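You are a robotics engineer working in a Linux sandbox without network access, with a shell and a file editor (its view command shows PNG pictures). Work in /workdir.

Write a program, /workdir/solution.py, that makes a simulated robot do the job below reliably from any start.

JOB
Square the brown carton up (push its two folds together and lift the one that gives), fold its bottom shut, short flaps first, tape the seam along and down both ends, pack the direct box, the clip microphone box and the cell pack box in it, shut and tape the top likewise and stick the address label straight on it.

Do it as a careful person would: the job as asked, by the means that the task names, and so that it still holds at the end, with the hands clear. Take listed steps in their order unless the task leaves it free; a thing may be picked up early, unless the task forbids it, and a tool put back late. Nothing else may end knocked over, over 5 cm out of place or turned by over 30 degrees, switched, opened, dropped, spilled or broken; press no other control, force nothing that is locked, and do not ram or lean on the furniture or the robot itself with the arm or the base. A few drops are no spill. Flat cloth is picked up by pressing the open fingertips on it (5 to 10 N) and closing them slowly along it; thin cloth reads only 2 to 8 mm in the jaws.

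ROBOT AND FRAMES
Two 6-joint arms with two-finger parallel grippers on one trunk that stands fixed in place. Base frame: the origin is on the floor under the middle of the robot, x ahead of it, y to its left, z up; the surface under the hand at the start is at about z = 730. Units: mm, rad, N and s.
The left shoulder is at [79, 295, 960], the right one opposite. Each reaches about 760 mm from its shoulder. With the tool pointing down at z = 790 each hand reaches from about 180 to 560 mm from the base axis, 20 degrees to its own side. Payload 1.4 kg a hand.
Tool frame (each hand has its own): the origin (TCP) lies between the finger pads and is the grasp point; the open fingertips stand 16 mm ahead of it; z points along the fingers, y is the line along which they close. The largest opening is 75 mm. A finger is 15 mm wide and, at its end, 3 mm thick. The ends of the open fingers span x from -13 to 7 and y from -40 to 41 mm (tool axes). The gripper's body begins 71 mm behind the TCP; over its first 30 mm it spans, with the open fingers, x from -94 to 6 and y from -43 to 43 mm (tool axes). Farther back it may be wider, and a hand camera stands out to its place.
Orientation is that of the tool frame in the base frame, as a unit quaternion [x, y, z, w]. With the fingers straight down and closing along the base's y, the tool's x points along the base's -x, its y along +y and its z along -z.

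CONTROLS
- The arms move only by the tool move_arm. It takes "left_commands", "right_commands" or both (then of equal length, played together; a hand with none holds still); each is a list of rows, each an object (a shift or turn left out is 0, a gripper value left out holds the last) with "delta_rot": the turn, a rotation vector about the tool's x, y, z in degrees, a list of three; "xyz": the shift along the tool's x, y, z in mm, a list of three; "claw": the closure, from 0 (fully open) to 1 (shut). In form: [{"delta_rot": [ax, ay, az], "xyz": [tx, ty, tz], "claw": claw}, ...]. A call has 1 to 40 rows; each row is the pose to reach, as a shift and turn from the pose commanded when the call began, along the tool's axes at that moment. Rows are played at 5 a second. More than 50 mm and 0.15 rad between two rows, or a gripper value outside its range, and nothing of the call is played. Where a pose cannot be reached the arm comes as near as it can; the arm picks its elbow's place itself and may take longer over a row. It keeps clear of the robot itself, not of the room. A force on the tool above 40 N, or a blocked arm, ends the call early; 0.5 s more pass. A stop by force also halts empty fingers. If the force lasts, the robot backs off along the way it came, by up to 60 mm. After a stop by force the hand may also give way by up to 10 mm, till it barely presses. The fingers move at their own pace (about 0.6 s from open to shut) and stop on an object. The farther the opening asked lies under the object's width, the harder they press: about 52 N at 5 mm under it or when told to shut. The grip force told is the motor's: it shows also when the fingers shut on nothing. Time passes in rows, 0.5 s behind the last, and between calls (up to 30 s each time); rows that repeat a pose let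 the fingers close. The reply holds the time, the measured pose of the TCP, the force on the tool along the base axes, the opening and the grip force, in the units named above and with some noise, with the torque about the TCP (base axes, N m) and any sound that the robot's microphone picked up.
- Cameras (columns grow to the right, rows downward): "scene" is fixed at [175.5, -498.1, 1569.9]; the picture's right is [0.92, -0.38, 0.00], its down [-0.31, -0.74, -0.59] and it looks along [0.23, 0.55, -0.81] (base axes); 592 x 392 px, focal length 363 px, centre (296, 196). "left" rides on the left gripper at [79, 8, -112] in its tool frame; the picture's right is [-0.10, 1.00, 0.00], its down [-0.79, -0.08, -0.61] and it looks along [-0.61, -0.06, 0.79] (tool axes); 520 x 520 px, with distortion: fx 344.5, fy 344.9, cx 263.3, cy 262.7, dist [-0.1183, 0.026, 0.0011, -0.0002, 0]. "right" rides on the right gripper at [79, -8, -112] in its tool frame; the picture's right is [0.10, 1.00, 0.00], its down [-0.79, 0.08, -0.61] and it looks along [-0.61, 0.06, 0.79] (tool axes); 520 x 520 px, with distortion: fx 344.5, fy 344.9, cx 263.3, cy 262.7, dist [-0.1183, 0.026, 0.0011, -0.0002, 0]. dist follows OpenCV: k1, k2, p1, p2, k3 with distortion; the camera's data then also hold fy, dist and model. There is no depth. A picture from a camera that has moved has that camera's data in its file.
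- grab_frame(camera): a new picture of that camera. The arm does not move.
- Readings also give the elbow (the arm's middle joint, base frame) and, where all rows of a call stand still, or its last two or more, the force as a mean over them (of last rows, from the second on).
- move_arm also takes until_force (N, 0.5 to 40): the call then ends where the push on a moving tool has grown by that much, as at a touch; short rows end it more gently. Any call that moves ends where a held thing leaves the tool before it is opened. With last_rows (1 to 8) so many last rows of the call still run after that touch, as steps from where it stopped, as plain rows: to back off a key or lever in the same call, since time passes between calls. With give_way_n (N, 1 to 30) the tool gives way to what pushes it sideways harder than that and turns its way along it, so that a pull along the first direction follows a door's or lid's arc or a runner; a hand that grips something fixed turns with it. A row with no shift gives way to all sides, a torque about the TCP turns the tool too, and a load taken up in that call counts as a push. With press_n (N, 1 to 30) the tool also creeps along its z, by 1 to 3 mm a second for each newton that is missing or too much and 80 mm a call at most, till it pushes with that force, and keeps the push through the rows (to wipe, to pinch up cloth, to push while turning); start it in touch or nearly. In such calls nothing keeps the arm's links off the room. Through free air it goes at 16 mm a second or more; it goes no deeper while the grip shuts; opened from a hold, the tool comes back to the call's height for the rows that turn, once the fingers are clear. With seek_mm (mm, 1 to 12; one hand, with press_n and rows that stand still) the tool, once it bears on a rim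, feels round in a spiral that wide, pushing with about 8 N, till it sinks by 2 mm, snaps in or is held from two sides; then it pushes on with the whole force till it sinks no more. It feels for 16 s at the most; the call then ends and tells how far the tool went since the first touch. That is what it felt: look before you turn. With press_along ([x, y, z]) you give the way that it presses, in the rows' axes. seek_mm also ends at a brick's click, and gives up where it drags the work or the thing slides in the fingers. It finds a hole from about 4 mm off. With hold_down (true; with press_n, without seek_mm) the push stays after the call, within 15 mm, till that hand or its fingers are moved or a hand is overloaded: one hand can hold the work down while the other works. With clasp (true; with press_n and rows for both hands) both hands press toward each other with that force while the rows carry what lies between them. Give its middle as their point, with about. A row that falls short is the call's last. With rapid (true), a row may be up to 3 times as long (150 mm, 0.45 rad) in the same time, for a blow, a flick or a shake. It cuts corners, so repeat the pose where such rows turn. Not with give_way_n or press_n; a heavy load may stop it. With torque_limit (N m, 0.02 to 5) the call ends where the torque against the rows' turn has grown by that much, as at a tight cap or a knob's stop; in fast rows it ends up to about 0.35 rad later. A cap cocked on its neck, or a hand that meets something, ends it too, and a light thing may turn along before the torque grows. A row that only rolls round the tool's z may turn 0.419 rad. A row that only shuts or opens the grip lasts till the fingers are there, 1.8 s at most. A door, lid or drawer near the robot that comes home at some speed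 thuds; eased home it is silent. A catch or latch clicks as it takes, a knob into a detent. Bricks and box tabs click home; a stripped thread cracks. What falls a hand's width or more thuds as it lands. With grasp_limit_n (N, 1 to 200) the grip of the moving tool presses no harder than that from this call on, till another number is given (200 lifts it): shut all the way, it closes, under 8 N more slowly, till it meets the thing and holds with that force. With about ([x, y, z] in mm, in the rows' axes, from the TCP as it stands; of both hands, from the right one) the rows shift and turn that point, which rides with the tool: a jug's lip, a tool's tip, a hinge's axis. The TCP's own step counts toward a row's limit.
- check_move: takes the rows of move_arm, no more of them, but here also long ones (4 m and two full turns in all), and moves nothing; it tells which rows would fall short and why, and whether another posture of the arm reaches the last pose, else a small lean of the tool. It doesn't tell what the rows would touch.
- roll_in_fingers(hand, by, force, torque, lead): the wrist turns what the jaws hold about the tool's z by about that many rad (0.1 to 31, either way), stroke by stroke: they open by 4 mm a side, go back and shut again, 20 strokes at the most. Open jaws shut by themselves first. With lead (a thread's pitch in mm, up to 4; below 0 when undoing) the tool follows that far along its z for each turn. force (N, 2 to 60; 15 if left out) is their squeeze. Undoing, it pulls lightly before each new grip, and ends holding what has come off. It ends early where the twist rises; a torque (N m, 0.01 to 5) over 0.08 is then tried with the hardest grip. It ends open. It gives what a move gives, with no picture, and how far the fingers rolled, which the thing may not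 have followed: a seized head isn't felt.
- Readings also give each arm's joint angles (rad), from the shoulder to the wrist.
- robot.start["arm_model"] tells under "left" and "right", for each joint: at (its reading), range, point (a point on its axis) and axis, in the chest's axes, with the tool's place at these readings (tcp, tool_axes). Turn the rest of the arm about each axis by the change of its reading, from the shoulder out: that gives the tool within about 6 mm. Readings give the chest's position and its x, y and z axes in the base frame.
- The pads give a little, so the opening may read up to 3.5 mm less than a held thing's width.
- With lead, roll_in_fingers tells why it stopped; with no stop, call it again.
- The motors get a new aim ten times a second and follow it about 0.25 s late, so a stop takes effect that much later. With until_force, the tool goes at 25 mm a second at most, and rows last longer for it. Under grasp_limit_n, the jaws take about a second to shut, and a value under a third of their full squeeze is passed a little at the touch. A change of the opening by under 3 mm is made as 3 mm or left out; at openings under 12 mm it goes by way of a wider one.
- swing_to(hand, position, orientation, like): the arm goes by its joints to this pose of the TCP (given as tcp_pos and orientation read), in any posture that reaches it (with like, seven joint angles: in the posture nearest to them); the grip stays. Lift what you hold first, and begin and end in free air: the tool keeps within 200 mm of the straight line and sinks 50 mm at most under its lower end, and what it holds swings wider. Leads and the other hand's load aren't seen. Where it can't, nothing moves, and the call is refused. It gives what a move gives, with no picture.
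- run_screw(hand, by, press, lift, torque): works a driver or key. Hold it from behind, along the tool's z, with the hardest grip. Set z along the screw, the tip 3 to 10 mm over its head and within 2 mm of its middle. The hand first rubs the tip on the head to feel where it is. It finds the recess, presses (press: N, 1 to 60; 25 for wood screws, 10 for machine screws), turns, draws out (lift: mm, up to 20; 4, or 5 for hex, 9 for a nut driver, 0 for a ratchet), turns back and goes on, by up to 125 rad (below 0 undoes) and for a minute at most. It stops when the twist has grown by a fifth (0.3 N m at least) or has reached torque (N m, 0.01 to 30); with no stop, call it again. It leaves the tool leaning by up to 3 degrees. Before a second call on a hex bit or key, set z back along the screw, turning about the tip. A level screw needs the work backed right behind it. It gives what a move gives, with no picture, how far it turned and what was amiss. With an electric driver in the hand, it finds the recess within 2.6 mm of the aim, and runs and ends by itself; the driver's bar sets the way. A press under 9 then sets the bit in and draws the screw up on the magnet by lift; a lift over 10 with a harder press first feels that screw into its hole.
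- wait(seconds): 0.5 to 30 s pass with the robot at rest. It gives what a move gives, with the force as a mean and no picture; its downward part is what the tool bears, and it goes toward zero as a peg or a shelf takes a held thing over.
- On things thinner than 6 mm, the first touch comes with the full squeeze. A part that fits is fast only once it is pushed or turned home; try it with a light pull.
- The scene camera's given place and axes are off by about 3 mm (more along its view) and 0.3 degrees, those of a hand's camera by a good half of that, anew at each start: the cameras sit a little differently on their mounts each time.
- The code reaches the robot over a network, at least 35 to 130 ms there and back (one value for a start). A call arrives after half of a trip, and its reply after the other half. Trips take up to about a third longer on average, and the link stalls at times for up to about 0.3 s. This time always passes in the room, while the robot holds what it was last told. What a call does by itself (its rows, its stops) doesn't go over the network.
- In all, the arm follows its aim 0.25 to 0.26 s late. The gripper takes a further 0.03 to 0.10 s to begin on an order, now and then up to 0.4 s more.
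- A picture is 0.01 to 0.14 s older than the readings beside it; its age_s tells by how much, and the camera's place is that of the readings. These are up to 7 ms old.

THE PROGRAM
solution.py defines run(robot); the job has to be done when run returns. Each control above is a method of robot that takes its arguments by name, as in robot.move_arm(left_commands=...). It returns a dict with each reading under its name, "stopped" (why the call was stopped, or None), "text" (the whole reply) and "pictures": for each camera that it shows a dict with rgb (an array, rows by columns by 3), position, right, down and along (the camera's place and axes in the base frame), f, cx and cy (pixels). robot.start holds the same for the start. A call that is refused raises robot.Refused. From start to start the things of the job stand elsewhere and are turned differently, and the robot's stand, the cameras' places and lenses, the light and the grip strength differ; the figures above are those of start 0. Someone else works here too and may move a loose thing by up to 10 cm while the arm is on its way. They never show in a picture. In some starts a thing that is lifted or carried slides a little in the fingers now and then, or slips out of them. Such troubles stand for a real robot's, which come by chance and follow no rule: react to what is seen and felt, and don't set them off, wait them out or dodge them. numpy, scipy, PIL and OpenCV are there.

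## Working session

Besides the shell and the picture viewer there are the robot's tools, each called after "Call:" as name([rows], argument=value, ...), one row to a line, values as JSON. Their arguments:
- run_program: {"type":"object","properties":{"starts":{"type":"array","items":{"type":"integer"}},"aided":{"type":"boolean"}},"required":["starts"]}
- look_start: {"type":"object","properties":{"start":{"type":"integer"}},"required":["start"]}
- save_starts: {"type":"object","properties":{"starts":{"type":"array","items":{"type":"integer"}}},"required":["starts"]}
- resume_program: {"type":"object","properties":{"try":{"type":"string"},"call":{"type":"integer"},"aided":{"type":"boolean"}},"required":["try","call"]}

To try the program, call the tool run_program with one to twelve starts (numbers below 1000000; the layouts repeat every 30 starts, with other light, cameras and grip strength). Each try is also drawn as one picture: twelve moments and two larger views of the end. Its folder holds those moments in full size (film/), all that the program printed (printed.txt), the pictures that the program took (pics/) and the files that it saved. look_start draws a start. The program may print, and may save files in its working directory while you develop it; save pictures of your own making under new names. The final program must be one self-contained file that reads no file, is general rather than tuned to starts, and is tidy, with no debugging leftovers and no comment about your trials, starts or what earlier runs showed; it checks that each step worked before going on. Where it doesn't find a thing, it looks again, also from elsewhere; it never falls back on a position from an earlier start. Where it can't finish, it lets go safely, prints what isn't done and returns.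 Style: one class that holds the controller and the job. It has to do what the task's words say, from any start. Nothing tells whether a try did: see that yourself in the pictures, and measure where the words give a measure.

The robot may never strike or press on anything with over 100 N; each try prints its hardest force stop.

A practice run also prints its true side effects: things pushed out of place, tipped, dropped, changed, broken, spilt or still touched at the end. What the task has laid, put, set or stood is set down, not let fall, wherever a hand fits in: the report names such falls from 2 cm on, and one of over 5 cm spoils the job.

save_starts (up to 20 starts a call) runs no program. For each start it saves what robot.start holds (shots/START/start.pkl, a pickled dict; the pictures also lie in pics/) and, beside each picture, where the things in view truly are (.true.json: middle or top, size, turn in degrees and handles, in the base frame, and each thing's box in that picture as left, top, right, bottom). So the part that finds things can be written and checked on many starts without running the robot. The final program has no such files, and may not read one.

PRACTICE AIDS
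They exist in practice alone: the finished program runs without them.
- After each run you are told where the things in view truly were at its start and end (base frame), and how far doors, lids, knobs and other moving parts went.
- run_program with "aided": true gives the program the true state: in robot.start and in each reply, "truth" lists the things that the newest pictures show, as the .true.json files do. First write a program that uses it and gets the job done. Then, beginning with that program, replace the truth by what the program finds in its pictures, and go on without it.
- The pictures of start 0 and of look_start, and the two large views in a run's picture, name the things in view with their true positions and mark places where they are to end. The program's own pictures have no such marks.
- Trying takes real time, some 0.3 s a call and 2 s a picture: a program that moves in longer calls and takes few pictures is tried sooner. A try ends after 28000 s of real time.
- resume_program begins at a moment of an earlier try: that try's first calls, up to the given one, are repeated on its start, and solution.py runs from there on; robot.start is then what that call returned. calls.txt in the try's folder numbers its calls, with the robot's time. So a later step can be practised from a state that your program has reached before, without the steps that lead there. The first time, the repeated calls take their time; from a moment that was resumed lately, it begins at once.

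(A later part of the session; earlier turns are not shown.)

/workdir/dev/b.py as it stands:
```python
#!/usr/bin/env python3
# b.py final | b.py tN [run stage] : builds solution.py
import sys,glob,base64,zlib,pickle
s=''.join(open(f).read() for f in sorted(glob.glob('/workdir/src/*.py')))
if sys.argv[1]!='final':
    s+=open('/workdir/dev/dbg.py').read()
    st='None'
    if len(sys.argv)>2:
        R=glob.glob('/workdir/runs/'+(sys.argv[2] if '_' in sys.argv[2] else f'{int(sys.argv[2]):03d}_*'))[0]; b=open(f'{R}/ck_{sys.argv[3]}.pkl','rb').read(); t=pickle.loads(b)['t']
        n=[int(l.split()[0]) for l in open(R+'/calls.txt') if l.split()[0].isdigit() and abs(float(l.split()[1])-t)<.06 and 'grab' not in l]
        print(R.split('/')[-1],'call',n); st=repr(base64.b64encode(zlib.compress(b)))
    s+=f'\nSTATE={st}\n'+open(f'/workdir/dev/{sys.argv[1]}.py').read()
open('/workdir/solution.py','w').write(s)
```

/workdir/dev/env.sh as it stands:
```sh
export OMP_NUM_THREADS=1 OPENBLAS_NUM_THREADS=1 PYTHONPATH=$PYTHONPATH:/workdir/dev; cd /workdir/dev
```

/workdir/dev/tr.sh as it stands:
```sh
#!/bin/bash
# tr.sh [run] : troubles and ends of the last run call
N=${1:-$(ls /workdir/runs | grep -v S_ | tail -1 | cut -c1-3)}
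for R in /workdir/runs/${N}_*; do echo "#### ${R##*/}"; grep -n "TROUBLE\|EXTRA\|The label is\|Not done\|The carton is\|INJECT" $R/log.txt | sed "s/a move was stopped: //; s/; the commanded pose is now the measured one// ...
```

```bash
. /workdir/dev/env.sh; cat dry2.py; nproc
```

```text
# kinematic dry run of the whole job from saved surveys: python3 dry2.py 'RUNGLOB' [-v]
from off import *
import traceback
V='-v' in sys.argv
STAGES='take set_down drag raise_fold overfold square tip_by_flap tip_by_clasp slide fold_short_flaps fold_long_flaps bend_flaps_out hold_flaps lay_tape tape pack_box pick_label lay_label label'.split()
def fmt(c,Y): return f"({c[0]:.0f},{c[1]:.0f},{bearing(Y[:,0]):.0f})"
class Dry(Packer):
    def joints(self,hand): return self.aim[hand] if hasattr(self,'worst') else super().joints(hand)
    def where(self): return next((f.name for f in traceback.extract_stack()[::-1] if f.name in STAGES),'-')
    def call(self,*a,**k):
        for t in self.things.values():
            if t.holder: t.p,t.R=compose(self.pose(t.holder),t.grip)
    def note(self,key,v): self.worst[key]=min(self.worst.get(key,99),v)
    def play(self,postures,width=None,hold=0,**o):
        w=self.where(); n=len(next(iter(postures.values())))
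        Q={h:np.array(postures[h]) if h in postures else np.tile(self.aim[h],(n,1)) for h in HANDS}
        for h in postures:
            self.aim[h]=postures[h][-1]
            if width and h in width: self.width[h]=float(np.atleast_1d(width[h])[-1])
            if traceback.extract_stack()[-2].name=='move':
                held=[t.name for t in self.things.values() if t.holder]
                skip=['table','carton',*self.packed]+(['feeder'] if w=='pick_label' else [])+([min([t for t in self.things.values() if t.name in('gun',*BOXES)],key=lambda t:np.linalg.norm(t.p-self.pose(h)[0])).name] if w in('take','set_down','drag') else [])
                cl=self.clearance(h,Q[h],skip); q=Q[h][cl.argmin()]; who=''
                if cl.min()<3:
                    B=self.balls(h,q); G={t.name[:3]:gaps(B,parts_of(t,True)) for t in self.things.values() if t.name not in skip and not t.holder}; G['plat']=gaps(B,PLATFORM); G['self']=cl.min()+.01; who=min(G,key=G.get)
                self.note(w+':'+h[0]+'c'+who,cl.min()+5)
        self.note(w+':arms',ball_gaps(self.balls('left',Q['left'],load=None),self.balls('right',Q['right'],load=None)).min()+ARMS)
        self.call()
    def posture(self,hand,pose):
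        s=slack(self.inverse(hand,pose)); self.note(self.where()+":"+hand[0]+"s",s+6)
        return super().posture(hand,pose)
    def glance(self,*a,**k): return True
    def review(self): pass
    def anchor(self,h): pass
    def back_off(self,h): pass
    def find_carton(self): pass
    def check_grip(self,hand): pass
    def in_carton(self,n): return True
    def label_on_feeder(self,c): return len(c)>1
    def label_on_carton(self): return 0,0
    def holding(self,*a): return True
    def heard(self,s,since): return s=='rip' or self.things['gun'].p[1]>self.frame()[0][1]+200
    def lagging(self,*a): return 0
    def seat_in_folds(self):
        self.approach('carton', lambda: {hand: at_fold(hand, *self.frame(), 10, 60) for hand in HANDS}, FOLD_WIDTH)
        self.move_both(lambda h:at_fold(h,*self.frame(),0,FOLD_HEIGHT[h]),()); self.edge={hand: Packer.spot(self,hand, FOLD_SPOT[hand]) for hand in HANDS}; return self.edge
    def spot(self,h,*a): return self.edge[h] if self.where()=='raise_fold' else super().spot(h,*a)
    def take(self,hand,name,*a): self.ops+=hand[0]+name[0]+name[1]+' '; return super().take(hand,name,*a)
    def slide(self,p): self.ops+='slide '; super().slide(p)
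    def tip_by_flap(self,p): self.ops+='fork '; super().tip_by_flap(p)
    def drag(self,n,w,h,f): self.ops+='d'+(fmt(*w[-1]) if n=='carton' else list(h)[0][0]+n[:2]+str((w[-1][0]-w[0][0])[:2].round())); return super().drag(n,w,h,f)
    def __getattr__(self,k): raise AttributeError(k)
ARMS=25
def one(R):
    class Rb: start=pickle.load(open(R+'/start.pkl','rb')); Refused=KeyError
    P=Dry(Rb); P.worst={}; P.ops=''; P.reply={**P.reply,'right_width':3,'left_width':3,'left_gripper_force':0,'right_gripper_force':0}
    P.error,P.things,P.table,T=pickle.load(open(R+'/survey.pkl','rb')); P.unseen=[part(P.table.p+P.table.R@vec(780,0,0),(100,1500,900),P.table.R)]
    upgrade(P); P.aim={h:P.resting(h) for h in HANDS}; t=time.process_time(); o=''
    for name,step in P.steps()[1:]+[('',P.finish)]:
        try: step()
        except RuntimeError as e: o=f" FAIL {e} {[f.name for f in traceback.extract_tb(e.__traceback__)[1:]]}"; break
    return f"{R.split('start')[-1]:>2} {time.process_time()-t:.0f}s "+' '.join(k[0]+fmt(*v) for k,v in P.stations.items())+' '+P.ops*V+' '.join(f'{k}{v:.0f}' for k,v in P.worst.items() if v<(8 if V else 0))+o
if __name__=='__main__':
    from multiprocessing import Pool
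    RR=sorted([r for r in glob.glob('/workdir/runs/'+sys.argv[1]) if glob.glob(r+'/survey.pkl')],key=lambda r:int(r.split('start')[-1])%30)
    for o in (map(one,RR) if len(RR)<2 else Pool(2).imap(one,RR)): print(o,flush=True)
1
```

```bash
. /workdir/dev/env.sh; sed -i 's/    def review(self): pass/    def review(self): pass\n    def seek(self,n,b=None): return self.things[n]/' dry2.py; (unset OMP_NUM_THREADS; nproc); time python3 dry2.py 'S_*' 2>&1 | cut -c1-200 | tail -60; cd ..; python3 dev/b.py t5
```

```text
2
30 36s t(399,-134,-5) p(420,45,0) s(440,-154,-4) lay_tape:rcfee-7
61 20s t(411,-134,-5) p(426,45,0) s(464,-160,-2) 
62 29s t(423,-116,-1) p(410,45,0) s(440,-106,4) 
33 18s t(417,-134,-5) p(432,45,0) s(464,-160,-2) 
34 26s t(417,-134,-5) p(432,45,0) s(440,-130,0) 
35 30s t(428,-110,-1) p(410,45,0) s(440,-82,8) 
36 25s t(423,-122,-3) p(410,45,0) s(440,-100,6) fold_long_flaps:ls-9
38 19s t(423,-122,-1) p(410,45,0) s(483,-210,-0) 
39 20s t(423,-110,-1) p(416,45,0) s(474,-146,-3) 
40 24s t(417,-116,-3) p(410,45,0) s(440,-106,4) 
42 25s t(428,-104,3) p(375,45,0) s(386,-220,-14) 
43 22s t(422,-110,-1) p(428,27,0) s(474,-160,-2) 
44 22s t(428,-110,-1) p(416,15,0) s(387,-154,0) 
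46 20s t(434,-122,-1) p(420,39,0) s(429,-157,-0) 
47 23s t(422,-110,-1) p(434,39,2) s(387,-154,0) 
49 19s t(429,-122,-1) p(420,45,0) s(440,-130,0) 
51 26s t(423,-116,-1) p(426,45,0) s(446,-154,-4) 
52 27s t(440,-110,3) p(450,39,-2) s(480,-160,2) drag:ls-13 tip_by_flap:rs-6 fold_long_flaps:ls-22
53 37s t(423,-110,-1) p(399,21,6) s(369,-154,4) 
54 21s t(405,-128,-3) p(410,33,0) s(452,-160,-4) drag:ls-22
The label is 0 degrees off the line of the seam.
The label is 0 degrees off the line of the seam.
The label is 0 degrees off the line of the seam.
The label is 0 degrees off the line of the seam.
The label is 0 degrees off the line of the seam.
The label is 0 degrees off the line of the seam.
The label is 0 degrees off the line of the seam.
The label is 0 degrees off the line of the seam.
The label is 0 degrees off the line of the seam.
The label is 0 degrees off the line of the seam.
56 21s t(422,-110,-1) p(410,45,0) s(434,-160,0) 
real	4m21.236s
user	8m13.992s
sys	0m13.984s
```

Call:
run_program(starts=[42,53,51,63,64,65], aided=true)

```text
start 42: the program ran to its end; ended at 1267 s after 655 calls; force stops 0; side effects: none; picture: runs/089_start42/film.png
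truly, at the start (base frame, mm): direct box middle [403.0, 186.0, 748.0], turned 135.0 degrees; brown carton inside top [286.0, -177.0, 803.0], turned -83.0 degrees; clip microphone box middle [284.0, 18.0, 746.0], turned 63.0 degrees; cell pack box middle [593.0, -21.0, 745.0], turned 50.0 degrees; address label middle [514.0, 127.0, 805.0], turned -106.0 degrees; brown carton back wall middle [348.0, -311.0, 741.0], turned to 178.0 degrees (shut 90.0, open 0.0); brown carton back bottom flap middle [262.0, -321.0, 741.0], turned to 0.0 degrees (shut 90.0, open 0.0); brown carton left wall middle [327.0, -142.0, 738.0], turned to 2.0 degrees (shut 90.0, open 0.0); brown carton front bottom flap middle [245.0, -182.0, 732.0], turned to 0.0 degrees (shut 90.0, open 0.0); brown carton left bottom flap middle [245.0, -152.0, 738.0], turned to 0.0 degrees (shut 90.0, open 0.0); brown carton back top flap middle [434.0, -300.0, 741.0], turned to 0.0 degrees (shut 90.0, open 0.0); brown carton front top flap middle [416.0, -161.0, 732.0], turned to 0.0 degrees (shut 90.0, open 0.0); brown carton left top flap middle [409.0, -132.0, 738.0], turned to 0.0 degrees (shut 90.0, open 0.0); blue tape gun middle [403.0, -539.0, 759.0], turned -4.0 degrees
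truly, at the end (base frame, mm): brown carton middle [455.0, 41.0, 782.0], turned -93.0 degrees; direct box middle [353.0, 36.0, 755.0], turned 93.0 degrees; brown carton inside top [383.0, 45.0, 738.0], turned -93.0 degrees; clip microphone box middle [408.0, 3.0, 753.0], turned 87.0 degrees; cell pack box middle [408.0, 101.0, 752.0], turned 87.0 degrees; address label middle [511.0, 167.0, 805.0], turned -126.0 degrees
truly, parts that move: brown carton back wall turns from 90 (shut) to 0 (open) degrees: 178 at the start, 45 to 178 on the way, 92.8 at the end; brown carton back bottom flap turns from 90 (shut) to 0 (open) degrees: 0 at the start, -1.4 to 90.3 on the way, 90 at the end; brown carton left wall turns from 90 (shut) to 0 (open) degrees: 2 at the start, 2 to 135 on the way, 87.2 at the end; brown carton front bottom flap turns from 90 (shut) to 0 (open) degrees: 0 at the start, 0 to 90.3 on the way, 90 at the end; brown carton left bottom flap turns from 90 (shut) to 0 (open) degrees: 0 at the start, 0 to 148.9 on the way, 89.7 at the end; brown carton back top flap turns from 90 (shut) to 0 (open) degrees: 0 at the start, -1 to 1.3 on the way, -1 at the end; brown carton front top flap turns from 90 (shut) to 0 (open) degrees: 0 at the start, -1.4 to 1.1 on the way, -0.6 at the end; brown carton left top flap turns from 90 (shut) to 0 (open) degrees: 0 at the start, -72.7 to 145 on the way, 81.2 at the end

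start 53: the program ran to its end; ended at 1124 s after 623 calls; force stops 0; side effects: none; picture: runs/089_start53/film.png
truly, at the start (base frame, mm): direct box middle [405.0, 66.0, 748.0], turned -151.0 degrees; brown carton inside top [272.0, -251.0, 803.0], turned -61.0 degrees; clip microphone box middle [378.0, -36.0, 746.0], turned -171.0 degrees; cell pack box middle [556.0, -94.0, 745.0], turned 5.0 degrees; address label middle [539.0, 66.0, 805.0], turned -123.0 degrees; brown carton back wall middle [379.0, -352.0, 741.0], turned to 178.0 degrees (shut 90.0, open 0.0); brown carton back bottom flap middle [303.0, -394.0, 741.0], turned to 0.0 degrees (shut 90.0, open 0.0); brown carton back top flap middle [454.0, -311.0, 741.0], turned to 0.0 degrees (shut 90.0, open 0.0); brown carton front bottom flap middle [236.0, -271.0, 732.0], turned to 0.0 degrees (shut 90.0, open 0.0); brown carton left wall middle [297.0, -203.0, 738.0], turned to 2.0 degrees (shut 90.0, open 0.0); brown carton left bottom flap middle [225.0, -243.0, 738.0], turned to 0.0 degrees (shut 90.0, open 0.0); brown carton front top flap middle [387.0, -188.0, 732.0], turned to 0.0 degrees (shut 90.0, open 0.0); brown carton left top flap middle [369.0, -164.0, 738.0], turned to 0.0 degrees (shut 90.0, open 0.0); blue tape gun middle [429.0, -614.0, 759.0], turned 21.0 degrees; carton leaflet middle [744.0, -405.0, 863.0], turned -87.0 degrees
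truly, at the end (base frame, mm): brown carton middle [503.0, -108.0, 782.0], turned -92.0 degrees; address label middle [539.0, 66.0, 805.0], turned -123.0 degrees
truly, parts that move: brown carton back wall turns from 90 (shut) to 0 (open) degrees: 178 at the start, 45 to 178 on the way, 92.8 at the end; brown carton back bottom flap turns from 90 (shut) to 0 (open) degrees: 0 at the start, -1.4 to 90.4 on the way, 90.1 at the end; brown carton back top flap turns from 90 (shut) to 0 (open) degrees: 0 at the start, 0 to 90.3 on the way, 89.4 at the end; brown carton front bottom flap turns from 90 (shut) to 0 (open) degrees: 0 at the start, -0.6 to 90.4 on the way, 90 at the end; brown carton left wall turns from 90 (shut) to 0 (open) degrees: 2 at the start, 2 to 135 on the way, 87.2 at the end; brown carton left bottom flap turns from 90 (shut) to 0 (open) degrees: 0 at the start, 0 to 148.6 on the way, 89.7 at the end; brown carton front top flap turns from 90 (shut) to 0 (open) degrees: 0 at the start, -1.5 to 90.3 on the way, 89.6 at the end; brown carton left top flap turns from 90 (shut) to 0 (open) degrees: 0 at the start, -73.7 to 146 on the way, 89.7 at the end

start 51: the program ran to its end; ended at 1425 s after 767 calls; force stops 0; side effects: none; picture: runs/089_start51/film.png
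truly, at the start (base frame, mm): brown carton middle [502.0, -213.0, 732.0], turned -65.0 degrees; direct box middle [486.0, 46.0, 748.0], turned 158.0 degrees; brown carton inside top [462.0, -232.0, 803.0], turned -65.0 degrees; clip microphone box middle [503.0, 144.0, 746.0], turned 165.0 degrees; cell pack box middle [702.0, 64.0, 745.0], turned 6.0 degrees; address label middle [666.0, -70.0, 805.0], turned -93.0 degrees; brown carton left bottom flap middle [415.0, -220.0, 738.0], turned to 0.0 degrees (shut 90.0, open 0.0); brown carton front bottom flap middle [424.0, -249.0, 732.0], turned to 0.0 degrees (shut 90.0, open 0.0); brown carton left wall middle [489.0, -186.0, 738.0], turned to 2.0 degrees (shut 90.0, open 0.0); brown carton back bottom flap middle [482.0, -376.0, 741.0], turned to 0.0 degrees (shut 90.0, open 0.0); brown carton left top flap middle [564.0, -151.0, 738.0], turned to 0.0 degrees (shut 90.0, open 0.0); brown carton back wall middle [561.0, -340.0, 741.0], turned to 178.0 degrees (shut 90.0, open 0.0); brown carton front top flap middle [580.0, -177.0, 732.0], turned to 0.0 degrees (shut 90.0, open 0.0); brown carton back top flap middle [639.0, -304.0, 741.0], turned to 0.0 degrees (shut 90.0, open 0.0); label feeder middle [704.0, -72.0, 767.0], turned -93.0 degrees
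truly, at the end (base frame, mm): brown carton middle [495.0, -110.0, 782.0], turned -90.0 degrees; address label middle [385.0, -118.0, 835.0], turned -179.0 degrees
truly, parts that move: brown carton left bottom flap turns from 90 (shut) to 0 (open) degrees: 0 at the start, 0 to 147.7 on the way, 89.7 at the end; brown carton front bottom flap turns from 90 (shut) to 0 (open) degrees: 0 at the start, 0 to 90.3 on the way, 90 at the end; brown carton left wall turns from 90 (shut) to 0 (open) degrees: 2 at the start, 2 to 135 on the way, 87.3 at the end; brown carton back bottom flap turns from 90 (shut) to 0 (open) degrees: 0 at the start, -1.4 to 90.3 on the way, 90 at the end; brown carton left top flap turns from 90 (shut) to 0 (open) degrees: 0 at the start, -73 to 146 on the way, 89.9 at the end; brown carton back wall turns from 90 (shut) to 0 (open) degrees: 178 at the start, 45 to 178 on the way, 92.7 at the end; brown carton front top flap turns from 90 (shut) to 0 (open) degrees: 0 at the start, -1.4 to 90.4 on the way, 90.3 at the end; brown carton back top flap turns from 90 (shut) to 0 (open) degrees: 0 at the start, -0.3 to 90.3 on the way, 90.2 at the end

start 63: the program ran to its end; ended at 1152 s after 638 calls; force stops 0; side effects: none; picture: runs/089_start63/film.png
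truly, at the start (base frame, mm): direct box middle [518.0, 104.0, 748.0], turned -93.0 degrees; brown carton inside top [493.0, -136.0, 803.0], turned -90.0 degrees; clip microphone box middle [439.0, 157.0, 746.0], turned -106.0 degrees; cell pack box middle [594.0, 23.0, 745.0], turned -115.0 degrees; address label middle [721.0, 54.0, 805.0], turned -90.0 degrees; brown carton front bottom flap middle [452.0, -136.0, 732.0], turned to 0.0 degrees (shut 90.0, open 0.0); brown carton left bottom flap middle [456.0, -106.0, 738.0], turned to 0.0 degrees (shut 90.0, open 0.0); brown carton back bottom flap middle [452.0, -276.0, 741.0], turned to 0.0 degrees (shut 90.0, open 0.0); brown carton left wall middle [538.0, -106.0, 738.0], turned to 2.0 degrees (shut 90.0, open 0.0); brown carton back wall middle [538.0, -276.0, 741.0], turned to 178.0 degrees (shut 90.0, open 0.0); brown carton left top flap middle [620.0, -106.0, 738.0], turned to 0.0 degrees (shut 90.0, open 0.0); brown carton front top flap middle [624.0, -136.0, 732.0], turned to 0.0 degrees (shut 90.0, open 0.0); brown carton back top flap middle [624.0, -276.0, 741.0], turned to 0.0 degrees (shut 90.0, open 0.0)
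truly, at the end (base frame, mm): brown carton middle [491.0, -136.0, 782.0], turned -95.0 degrees; address label middle [383.0, -135.0, 835.0], turned 175.0 degrees
truly, parts that move: brown carton front bottom flap turns from 90 (shut) to 0 (open) degrees: 0 at the start, 0 to 90.3 on the way, 90 at the end; brown carton left bottom flap turns from 90 (shut) to 0 (open) degrees: 0 at the start, 0 to 147.8 on the way, 89.7 at the end; brown carton back bottom flap turns from 90 (shut) to 0 (open) degrees: 0 at the start, -1.4 to 90.3 on the way, 90 at the end; brown carton left wall turns from 90 (shut) to 0 (open) degrees: 2 at the start, 2 to 135 on the way, 87.2 at the end; brown carton back wall turns from 90 (shut) to 0 (open) degrees: 178 at the start, 45 to 178 on the way, 92.8 at the end; brown carton left top flap turns from 90 (shut) to 0 (open) degrees: 0 at the start, -72.9 to 146.4 on the way, 89.8 at the end; brown carton front top flap turns from 90 (shut) to 0 (open) degrees: 0 at the start, -1.4 to 90.2 on the way, 90.1 at the end; brown carton back top flap turns from 90 (shut) to 0 (open) degrees: 0 at the start, 0 to 90.3 on the way, 90 at the end

start 64: the program ran to its end; ended at 1144 s after 650 calls; force stops 0; side effects: none; picture: runs/089_start64/film.png
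truly, at the start (base frame, mm): brown carton middle [385.0, -168.0, 732.0], turned -61.0 degrees; direct box middle [538.0, 72.0, 748.0], turned 164.0 degrees; brown carton inside top [346.0, -190.0, 803.0], turned -61.0 degrees; clip microphone box middle [357.0, 216.0, 746.0], turned 148.0 degrees; cell pack box middle [626.0, -163.0, 745.0], turned 32.0 degrees; address label middle [643.0, 101.0, 805.0], turned -101.0 degrees; brown carton left bottom flap middle [299.0, -181.0, 738.0], turned to 0.0 degrees (shut 90.0, open 0.0); brown carton front bottom flap middle [310.0, -210.0, 732.0], turned to 0.0 degrees (shut 90.0, open 0.0); brown carton left wall middle [371.0, -142.0, 738.0], turned to 2.0 degrees (shut 90.0, open 0.0); brown carton back bottom flap middle [376.0, -332.0, 741.0], turned to 0.0 degrees (shut 90.0, open 0.0); brown carton left top flap middle [443.0, -102.0, 738.0], turned to 0.0 degrees (shut 90.0, open 0.0); brown carton front top flap middle [461.0, -127.0, 732.0], turned to 0.0 degrees (shut 90.0, open 0.0); brown carton back wall middle [452.0, -291.0, 741.0], turned to 178.0 degrees (shut 90.0, open 0.0); brown carton back top flap middle [528.0, -250.0, 741.0], turned to 0.0 degrees (shut 90.0, open 0.0)
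truly, at the end (base frame, mm): brown carton middle [487.0, -138.0, 782.0], turned -97.0 degrees; address label middle [381.0, -128.0, 835.0], turned 174.0 degrees
truly, parts that move: brown carton left bottom flap turns from 90 (shut) to 0 (open) degrees: 0 at the start, 0 to 149 on the way, 89.7 at the end; brown carton front bottom flap turns from 90 (shut) to 0 (open) degrees: 0 at the start, 0 to 90.3 on the way, 90 at the end; brown carton left wall turns from 90 (shut) to 0 (open) degrees: 2 at the start, 2 to 135 on the way, 87.3 at the end; brown carton back bottom flap turns from 90 (shut) to 0 (open) degrees: 0 at the start, -1.5 to 90.4 on the way, 90.1 at the end; brown carton left top flap turns from 90 (shut) to 0 (open) degrees: 0 at the start, -72.7 to 147.1 on the way, 90 at the end; brown carton front top flap turns from 90 (shut) to 0 (open) degrees: 0 at the start, -1.5 to 90.4 on the way, 90.3 at the end; brown carton back wall turns from 90 (shut) to 0 (open) degrees: 178 at the start, 45 to 178 on the way, 92.7 at the end; brown carton back top flap turns from 90 (shut) to 0 (open) degrees: 0 at the start, 0 to 90.3 on the way, 90.3 at the end

start 65: the program ran to its end; ended at 1239 s after 713 calls; force stops 0; side effects: none; picture: runs/089_start65/film.png
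truly, at the start (base frame, mm): brown carton middle [457.0, -175.0, 732.0], turned -96.0 degrees; direct box middle [407.0, 251.0, 748.0], turned -124.0 degrees; brown carton inside top [412.0, -170.0, 803.0], turned -96.0 degrees; clip microphone box middle [346.0, 73.0, 746.0], turned -77.0 degrees; cell pack box middle [552.0, 100.0, 745.0], turned 179.0 degrees; address label middle [651.0, 95.0, 805.0], turned -86.0 degrees; brown carton left bottom flap middle [378.0, -137.0, 738.0], turned to 0.0 degrees (shut 90.0, open 0.0); brown carton front bottom flap middle [371.0, -166.0, 732.0], turned to 0.0 degrees (shut 90.0, open 0.0); brown carton left wall middle [460.0, -145.0, 738.0], turned to 2.0 degrees (shut 90.0, open 0.0); brown carton back bottom flap middle [356.0, -305.0, 741.0], turned to 0.0 degrees (shut 90.0, open 0.0); brown carton back wall middle [442.0, -314.0, 741.0], turned to 178.0 degrees (shut 90.0, open 0.0); brown carton left top flap middle [542.0, -154.0, 738.0], turned to 0.0 degrees (shut 90.0, open 0.0); brown carton front top flap middle [543.0, -184.0, 732.0], turned to 0.0 degrees (shut 90.0, open 0.0); brown carton back top flap middle [528.0, -323.0, 741.0], turned to 0.0 degrees (shut 90.0, open 0.0); carton leaflet middle [775.0, -253.0, 863.0], turned -93.0 degrees
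truly, at the end (base frame, mm): brown carton middle [505.0, -107.0, 782.0], turned -93.0 degrees; address label middle [396.0, -110.0, 835.0], turned 178.0 degrees
truly, parts that move: brown carton left bottom flap turns from 90 (shut) to 0 (open) degrees: 0 at the start, 0 to 147.7 on the way, 89.8 at the end; brown carton front bottom flap turns from 90 (shut) to 0 (open) degrees: 0 at the start, 0 to 90.3 on the way, 90 at the end; brown carton left wall turns from 90 (shut) to 0 (open) degrees: 2 at the start, 2 to 135 on the way, 87.2 at the end; brown carton back bottom flap turns from 90 (shut) to 0 (open) degrees: 0 at the start, -1.4 to 90.3 on the way, 90 at the end; brown carton back wall turns from 90 (shut) to 0 (open) degrees: 178 at the start, 45 to 178 on the way, 92.8 at the end; brown carton left top flap turns from 90 (shut) to 0 (open) degrees: 0 at the start, -71 to 146.1 on the way, 89.7 at the end; brown carton front top flap turns from 90 (shut) to 0 (open) degrees: 0 at the start, -1.5 to 89.6 on the way, 89.5 at the end; brown carton back top flap turns from 90 (shut) to 0 (open) degrees: 0 at the start, 0 to 90.3 on the way, 89.5 at the end
```

```bash
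. /workdir/dev/env.sh; W=220 ./tr.sh 089
```

```text
#### 089_start42
73:[680] EXTRA {right hand out of reach: "row 4 (row 4: the arm would meet the robots body; short by 12.0 mm and 0.0 rad)"} [bring, slide, move_both, move]
76:[686] EXTRA {right hand out of reach: "row 1 (row 1: the arm would meet the robots body; short by 19.0 mm and 0.0 rad)"} [clasp, approach, gather, travel, follow]
77:[689] EXTRA {right hand out of reach: "row 1 (row 1: the arm would meet the robots body; short by 25.0 mm and 0.07 rad)"} [clasp, approach, gather, travel, follow]
79:[694] EXTRA {right hand out of reach: "row 1 (row 1: the arm would meet the robots body; short by 6.0 mm and 0.0 rad)"} [slide, clasp, move_both, move]
80:[694] TROUBLE the right hand has not come to its aim [pack, bring, slide, clasp, move_both, move]
89:[721] EXTRA {right hand out of reach: "row 1 (row 1: the arm would meet the robots body; short by 6.0 mm and 0.0 rad)"} [slide, clasp, move_both, move]
90:[721] TROUBLE the right hand has not come to its aim [pack, bring, slide, clasp, move_both, move]
100:[748] EXTRA {right hand out of reach: "row 1 (row 1: the arm would meet the robots body; short by 5.0 mm and 0.0 rad)"} [slide, clasp, move_both, move]
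101:[748] TROUBLE the right hand has not come to its aim [pack, bring, slide, clasp, move_both, move]
133:[917] TROUBLE a short flap does not go in [shut, fold_short_flaps]
141:[974] TROUBLE a short flap does not go in [shut, fold_short_flaps]
149:[1029] TROUBLE a short flap does not go in [shut, fold_short_flaps]
157:[1084] TROUBLE a short flap does not go in [shut, fold_short_flaps]
168:[1149] EXTRA {right hand out of reach: "row 1 (row 1: the arm would meet the robots body; short by 6.0 mm and 0.0 rad)"} [slide, clasp, move_both, move]
169:[1149] TROUBLE the right hand has not come to its aim [shut, bring, slide, clasp, move_both, move]
177:[1175] EXTRA {right hand out of reach: "row 1 (row 1: the arm would meet the robots body; short by 7.0 mm and 0.0 rad)"} [slide, clasp, move_both, move]
178:[1175] TROUBLE the right hand has not come to its aim [shut, bring, slide, clasp, move_both, move]
186:[1202] EXTRA {right hand out of reach: "row 1 (row 1: the arm would meet the robots body; short by 8.0 mm and 0.0 rad)"} [slide, clasp, move_both, move]
187:[1202] TROUBLE the right hand has not come to its aim [shut, bring, slide, clasp, move_both, move]
195:[1229] EXTRA {right hand out of reach: "row 1 (row 1: the arm would meet the robots body; short by 7.0 mm and 0.0 rad)"} [slide, clasp, move_both, move]
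196:[1229] TROUBLE the right hand has not come to its aim [shut, bring, slide, clasp, move_both, move]
203:Not done: shut and tape the top; stick the label on.
#### 089_start51
98:[908] TROUBLE stopped in row 5 (left hand): the held thing left the tool [pack, park_boxes, <genexpr>, park, transfer, take, move, play]
155:[1306] TROUBLE the label has stayed on the feeder [label, lay_label]
165:The label is 0 degrees off the line of the seam.
171:The carton is packed, shut, taped and labelled.
#### 089_start53
120:[1073] TROUBLE the label is not where it was [label, pick_label]
128:[1101] TROUBLE the label is not where it was [label, pick_label]
135:[1104] TROUBLE the left hand cannot reach [ 613. -114.  837.] [label, pick_label, approach, gather, travel, posture]
142:[1107] TROUBLE the left hand cannot reach [ 613. -114.  837.] [label, pick_label, approach, gather, travel, posture]
149:[1110] TROUBLE the left hand cannot reach [ 613. -114.  837.] [label, pick_label, approach, gather, travel, posture]
156:[1113] TROUBLE the left hand cannot reach [ 613. -114.  837.] [label, pick_label, approach, gather, travel, posture]
163:[1116] TROUBLE the left hand cannot reach [ 613. -114.  837.] [label, pick_label, approach, gather, travel, posture]
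170:[1119] TROUBLE the left hand cannot reach [ 613. -114.  837.] [label, pick_label, approach, gather, travel, posture]
173:Not done: stick the label on.
#### 089_start63
130:The label is 0 degrees off the line of the seam.
137:The carton is packed, shut, taped and labelled.
#### 089_start64
131:The label is 0 degrees off the line of the seam.
138:The carton is packed, shut, taped and labelled.
#### 089_start65
102:[798] TROUBLE stopped in row 6 (left hand): the held thing left the tool [pack, pack_box, take, move, play]
151:The label is 1 degrees off the line of the seam.
162:The carton is packed, shut, taped and labelled.
```

```bash
cd /workdir; cat src/f_carton.py
```

```text
    # ------------------------------------------------------------------------------------------- squaring

    def seat_in_folds(self):
        """Sets a fingertip's edge into the groove of each fold of the flat carton, with a light touch."""
        self.approach('carton', lambda: {hand: at_fold(hand, *self.frame(), 10, 60) for hand in HANDS}, FOLD_WIDTH)
        c, Y = self.frame()
        lead, ground = {hand: np.zeros(3) for hand in HANDS}, {}

        def at(hand, out, up=0):
            return shifted(at_fold(hand, c, Y, out - 5 * (hand == 'left'), FOLD_HEIGHT[hand] + up), lead[hand])

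        def lag():
            p, R = self.aimed('right')
            return (p + R @ FOLD_SPOT['right'] - self.spot('right', FOLD_SPOT['right'])) @ Y[:, 1]

        for hand in HANDS:
            above = at_fold(hand, c, Y, 11, 12)
            self.move({hand: above}, step=15, hold=1)
            lead[hand] = self.settle(hand, above)
            ground[hand] = self.feel(hand, -UP, FOLD_SPOT[hand], 28)[2] - FOLD_HEEL[hand]
            lead[hand][2] = ground[hand] - TABLE
            self.move({hand: at(hand, 11 + 5 * (hand == 'left'), 6)}, step=5)
        self.move_both(at, (8, 3), (6,), step=3, hold=1)
        lead['right'][2] += ground['right'] + FOLD_HEIGHT['right'] - self.spot('right', FOLD_SPOT['right'])[2]
        free = lag()
        for out in np.arange(3, -14, -1.5):
            self.move_both(at, (out,), hold=1)
            if lag() > free + 2:
                return {hand: self.spot(hand, FOLD_SPOT[hand]) for hand in HANDS}
        raise RuntimeError('the fingers do not meet the folds')

    def raise_fold(self):
        """Pushes the folds together, lifts the right one and leads it up; gives where the right wall stands."""
        edge = self.seat_in_folds()
        c, Y = self.frame()
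        along = Y[:, 1]
        foot = level(edge['right'], TABLE + 4) + 143 * along

        def pressing(hand, point, force):
            return self.pushing(hand, tip_at(point, Y @ rx(FOLD_LEAN[hand]) @ DOWN, FOLD_SPOT[hand]), (point, force))

        def backing(force, down):
            return pressing('left', edge['left'] - FLEX * force * along, -force * along - down * UP)

        def squeezing(hand, force):
            if hand == 'left':
                return backing(force, 2 + 0.1 * force)
            up = np.interp(force, (3, 10), (0, 12))
            return pressing(hand, edge[hand] + (FLEX * force + up ** 2 / 690) * along + up * UP, force * along)

        def raising(hand, shear):
            force = np.interp(shear, (20, 37, 65, 90), (16, 9, 5, 3.5))
            if hand == 'left':
                return backing(force, 1.5)
            point = foot + Y @ rx(-shear) @ vec(0, -141, -2) + (2 * cos(shear) - np.interp(shear, (15, 90), (0, 4))) * UP
            return pressing(hand, point, Y @ rx(0.41 * shear) @ vec(0, force, 0))

        def check_resistance():
            if (edge['left'] - self.spot('left', FOLD_SPOT['left'])) @ along > 20:
                raise RuntimeError('the carton has slipped from the fingers')

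        for force in (3, 6, 10, 14, 17):
            self.move_both(squeezing, (force,), step=4, hold=1)
            check_resistance()
        for shears in ((12, 18, 24), (30, 36, 42, 48), range(54, 91, 6)):
            self.move_both(raising, *zip(shears), step=10, hold=1)
            check_resistance()
            self.set_carton(LYING, foot + (100 - 70 * cos(shears[-1])) * along, Y, np.r_[shears[-1], np.zeros(8)])
        return foot

    def overfold(self, foot, Y, start, farthest, seconds):
        """Leads the top of the right wall to an angle, holds it there and leads it back to upright."""
        def bearing_down(shear, down, ahead):
            pose, point = in_notch(foot, Y, shear)
            return self.pushing('right', pose, (point, ahead * Y[:, 1] - down * UP))

        ahead = 2 * np.sign(farthest - start)
        self.move({'right': [bearing_down(a, 6, ahead) for a in np.linspace(start, farthest, 6)]}, step=10)
        self.dwell(seconds)
        self.move({'right': [bearing_down(a, 4, 0) for a in np.linspace(farthest, 89, 8)]}, step=10, hold=2)
        above = in_notch(foot, Y, 89, 10)[0]
        self.move({'right': [above, shifted(above, Y @ vec(0, -80, 20))]}, hold=2)
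        self.set_carton(LYING, foot + 100 * Y[:, 1], Y, np.r_[90, np.zeros(8)])

    def square(self):
        """Opens the flat carton into a tube, and works its creases till they keep it square."""
        if self.things['carton'].shape[SHEAR] < 20:
            self.move_flat_carton()
            foot, Y = self.raise_fold(), self.frame()[1]
            pose, point = in_notch(foot, Y, 95)
            self.move({'right': self.pushing('right', pose, (point, Y @ vec(0, 2, -6)))})
            self.move({'left': [at_fold('left', foot + 26 * Y[:, 1], Y, out, up) for out, up in ((30, 15), (130, 60))]})
            with self.keeping('right'):
                self.rest('left')
            self.overfold(foot, Y, 95, 135, 12)
        for seconds, tolerance in ((25, 4.5), (30, 6), (None, 9)):
            shear = self.look('carton', [10] + [2] * 8).shape[SHEAR]
            if abs(shear - 90) < tolerance:
                return
            if seconds:
                c, Y = self.frame()
                foot = level(c, TABLE + 4) - (100 - 70 * cos(shear)) * Y[:, 1]
                self.travel('right', in_notch(foot, Y, shear + 1, 35)[0], FOLD_WIDTH['right'])
                self.move({'right': in_notch(foot, Y, shear + 1, 5)[0]}, step=10)
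                self.overfold(foot, Y, shear + 1, *((135, seconds) if shear < 90 else (140 - shear, 2)))
        raise RuntimeError('the carton is not square')

    # ------------------------------------------------------------------------------- turning and sliding it

    def open_end(self):
        """Where the flaps that point up, or toward the robot, begin in the carton's shape."""
        return BOTTOM if self.turns in (LYING, INVERTED) else TOP

    def tip_by_flap(self, place):
        """Stands the lying tube on its far end at a place, by the upper flap of its near end."""
        self.rest('left')
        self.approach('carton', lambda: {'right': at_fork(*self.frame(), 0, 58, -35, 5)}, {'right': 45})
        (c, Y), foot = self.frame(), STANDING[self.turns + 1] - TABLE
        self.move({'right': at_fork(c, Y, 0, 58, 28, 5)}, step=10, hold=1)
        self.move({'right': [at_fork(hinged_at(c, Y, foot, a), Y, a, 58, 28, min(5 + 1.3 * a, 18))
                             for a in (4, 10, 17, 24, 32)]}, step=12, hold=1)
        start = hinged_at(c, Y, foot, 32)
        self.move({'right': [at_fork(start, Y, 32, 58, 28, low) for low in np.linspace(14, 0, 5)]},
                  width={'right': np.linspace(37, 0, 5)}, hold=3, grasp_limit_n=15)
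        if self.reply['right_width'] < 1:
            raise RuntimeError('the flap is not between the fingers')
        way = []
        for share in np.linspace(0, 1, 8)[1:]:
            tipped = 32 + 58 * share
            middle, heading = blend((start, Y), place, min(1, 1.5 * share))
            height = hinged_at(c, Y, foot, tipped)[2] + 10 * min(1, 4 * share)
            way.append(at_fork(level(middle, height), heading, tipped, 90 - tipped, 28))
        self.move({'right': way}, hold=1)
        self.move({'right': at_fork(level(place[0], TABLE + foot + 1), place[1], 90, 0, 28)}, step=4, hold=1)
        self.grip('right', 30)
        self.set_carton(self.turns + 1, *place, self.things['carton'].shape)
        p, R = self.aimed('right')
        self.move({'right': (p + 52 * UP, place[1] @ ry(-20) @ place[1].T @ R)}, step=15, hold=1)
        self.rest('right')

    def clasping(self, hand, point, Y, pitch, force, out=0):
        """The aim for a hand that presses the carton's end wall beside a point of its middle plane."""
        inward = -SIDE[hand] * Y[:, 1]
        pose = astride(hand, point, Y, pitch, CLASP_LEAN, out - FLEX * force)
        return self.pushing(hand, pose, (point - 104 * inward, force * (inward + 0.05 * UP)))

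    def clasp_point(self, c, Y):
        return level(c, CLASP[self.turns][1]) + CLASP[self.turns][0] * Y[:, 0]

    def clasp(self, force):
        """Takes the carton between the hands."""
        pitch = CLASP[self.turns][2]

        def before(hand, out, up):
            c, Y = self.frame()
            return astride(hand, self.clasp_point(c, Y) + Y @ vec(-0.3 * out, 0, up), Y, pitch, CLASP_LEAN, out)

        self.approach('carton', lambda: {hand: before(hand, 22, 80) for hand in HANDS}, dict.fromkeys(HANDS, WIDEST))
        self.move_both(before, (16, 0))
        self.move_both(before, (3, 0), step=10)
        self.move_both(self.clasping, (self.clasp_point(*self.frame()), self.frame()[1], pitch, force), step=6, hold=1)

    def tip_by_clasp(self, place):
        """Lays the standing carton down away from the robot, with its middle at a place.

        The hands turn it most of the way in the air. It comes down while it goes forward, so that the table
        drags its lower edge the way it has to turn.
        """
        self.clasp(10)
        (c, Y), end = self.frame(), level(place[0], TABLE + 118)
        start, way = self.clasp_point(c, Y), []
        for tipped in np.linspace(0, 72, 13):
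            point, heading = blend((start, Y), (end - 50 * place[1][:, 0], place[1]), tipped / 72)
            height = TABLE + (start[2] - TABLE) * cos(tipped) + 118 * sin(tipped) + min(18, 3 * tipped)
            way.append((level(point, height), heading, CLASP[self.turns][2] - tipped, 10))
        Y = place[1]
        way += [(end + Y @ vec(x, 0, z), Y, -10, 10) for x, z in ((-30, 34), (-12, 14))]
        self.move_both(self.clasping, *way, step=12, hold=1)
        self.move_both(self.clasping, (end, Y, -10, 10), step=5, hold=1)
        self.move_both(self.clasping, (end, Y, -10, 0), step=6)
        self.set_carton((self.turns + 1) % 4, *place, self.things['carton'].shape)
        self.move_both(self.clasping, (end + 10 * UP, Y, 0, 0, 25), (end + 70 * UP, Y, 10, 0, 40), step=15)

    def slide_way(self, place):
        """The places through which the squared carton best gets past the other things to a place."""
        start = self.frame()

        def lane(x, *shares):
            return [(vec(x, *c[1:]), Y) for c, Y in (blend(start, place, share) for share in shares)]

        def worth(way):
            legs = list(zip([start] + way, way))
            room = min(self.comfort('slide', *blend(*leg, share)) for leg in legs for share in (0.25, 0.5, 0.75, 1))
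            return min(room, 20) - 0.05 * sum(np.linalg.norm((a[0] - b[0])[:2]) for a, b in legs)

        nearest = min(start[0][0], place[0][0])
        lanes = [lane(nearest - back, *shares) for back in (0, 15, 35) for shares in ((0, 1), (0.5, 1), (0, 0.5))]
        return max([stops + [place] for stops in [[]] + lanes], key=worth)

    def slide(self, place):
        """Slides the squared carton to a place."""
        way = self.slide_way(place)
        self.clasp(8)
        pitch, end, Y = CLASP[self.turns][2], self.clasp_point(*place), place[1]
        self.move_both(self.clasping, *[(self.clasp_point(c, A), A, pitch, 8) for c, A in way], step=15, hold=1)
        self.move_both(self.clasping, (end, Y, pitch, 0), step=6)
        self.set_carton(self.turns, *place, self.things['carton'].shape)
        self.move_both(self.clasping, (end, Y, pitch, 0, 16), (end + Y @ vec(-7, 0, 80), Y, pitch, 0, 22))

    def bring(self, station):
        """Sees to it that the carton stands well for the work at a station."""
        place = self.stations[station]
        for _ in range(4):
            self.look('carton')
            c, Y = self.frame()
            near = np.linalg.norm((c - place[0])[:2]) < 8 and angle_between(Y, place[1]) < 3
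            if near or self.comfort(station, c, Y) > min(self.comfort(station, *place) - 4, 8):
                return
            self.slide(place)
        raise RuntimeError('the carton does not come to its place')

    def turn_to(self, turns):
        """Tips the carton away from the robot till it stands on the wanted end."""
        c, Y = self.stations['tape']
        while self.turns != turns:
            if self.comfort('turn', *self.frame()) < -8:
                self.slide((c, Y))
            if self.turns in STANDING:
                self.tip_by_clasp((c + 15 * Y[:, 0], Y))
            else:
                self.tip_by_flap((c, Y))
            self.find_carton()

    # ------------------------------------------------------------------------------------------------ flaps

    def folding(self, contact):
        """A function that gives a hand's aim for pushing a flap with a force."""
        c, Y = self.frame()

        def aim(hand, angle, force=0, radius=56, out=0, up=0):
            pose, point, way = contact(hand, c + up * UP, Y, angle, radius, out)
            return self.pushing(hand, pose, (point, force * way))
        return aim

    def lagging(self, contact, angle):
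        """How far the hand that is the farther behind has stayed short of a flap's place at an angle."""
        touches = {hand: contact(hand, *self.frame(), angle) for hand in HANDS}
        return max((point - compose(self.pose(hand), compose(invert(pose), (point, pose[1])))[0]) @ way
                   for hand, (pose, point, way) in touches.items())

    def set_flaps(self, first, angle):
        shape = self.things['carton'].shape.copy()
        shape[first:first + 2] = angle
        self.things['carton'].shape = shape

    def fold_short_flaps(self):
        """Folds the short flaps far in and holds them there, so that they spring back no farther than level."""
        first = self.open_end()
        angle = self.things['carton'].shape[first:first + 2].min()
        start = (0, 0, 35, 65) if angle < -10 else (min(angle, 55), 0, 56, 25)
        self.approach('carton', lambda: {hand: self.folding(on_short_flap)(hand, *start) for hand in HANDS},
                      dict.fromkeys(HANDS, 0))
        aim = self.folding(on_short_flap)
        self.move_both(aim, *[(0, 2, 40, 15)] * bool(angle < -10), (start[0], 1), step=10, hold=1)
        self.move_both(aim, *[(a, min(5, 2 + a / 4)) for a in np.linspace(start[0], 145, 20)[1:]], step=10, hold=2)
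        self.dwell(20)
        lag = self.lagging(on_short_flap, 145)
        self.move_both(aim, *zip(np.linspace(130, 55, 6)), step=20)
        self.set_flaps(first, 85 if lag < 16 else 50)
        self.move({hand: shifted(self.aimed(hand), self.frame()[1] @ vec(0, 50 * SIDE[hand], 65)) for hand in HANDS})
        if lag > 16:
            raise RuntimeError('a short flap does not go in')

    def fold_long_flaps(self):
        """Folds the long flaps shut and holds them there; they then stay more than half way down."""
        first = self.open_end()
        self.approach('carton', lambda: {hand: self.folding(on_long_flap)(hand, 0, 0, 56, 30, 25) for hand in HANDS},
                      dict.fromkeys(HANDS, 0))
        aim = self.folding(on_long_flap)
        self.move_both(aim, (0, 0, 56, 18))
        self.move_both(aim, (0, 0, 56, 2), step=8, hold=1)
        for angles in (range(6, 43, 6), range(46, 96, 7)):
            self.move_both(aim, *[(a, min(6, 1 + a / 4)) for a in angles], step=10, hold=2)
            if self.lagging(on_long_flap, angles[-1]) > 14:
                self.move_both(aim, *zip(np.linspace(angles[-1], 0, 5)), (0, 0, 56, 18), (0, 0, 56, 30, 25), step=15)
                self.set_flaps(first, 70)
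                raise RuntimeError('a long flap catches on a short one')
        self.dwell(15)
        c, Y = self.frame()

        def leaving(hand, x, y, z):
            return tip_at(c + Y @ vec(SIDE[hand] * x, SIDE[hand] * y, z), Y @ sideways(hand, 52, 8))

        self.move_both(leaving, (28, 15, 110), step=10)
        self.set_flaps(first + 2, 53)
        self.move_both(leaving, (0, 110, 125))

    def bend_flaps_out(self):
        """Bends the short flaps of the top outward, to make room for the hand."""
        self.approach('carton', lambda: {hand: self.folding(inside_short_flap)(hand, 0, 0, 55, 22, 45) for hand in HANDS},
                      dict.fromkeys(HANDS, 50))
        aim = self.folding(inside_short_flap)
        self.move_both(aim, (0, 0, 55, 22))
        self.move_both(aim, (0, 0, 55, 2), step=8)
        self.move_both(aim, *[(a, min(4, 1 + a / 5)) for a in np.linspace(5, 75, 8)], step=10, hold=3)
        self.move_both(aim, *zip(np.linspace(65, 25, 5)), (25, 0, 100, 10, 20), step=15)
        self.set_flaps(TOP, -37)
        self.rest('right')
        if self.look('carton', [1] * 5 + [12, 12, 3, 3]).shape[TOP:TOP + 2].max() > -15:
            raise RuntimeError('a short flap is still in the way')
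```

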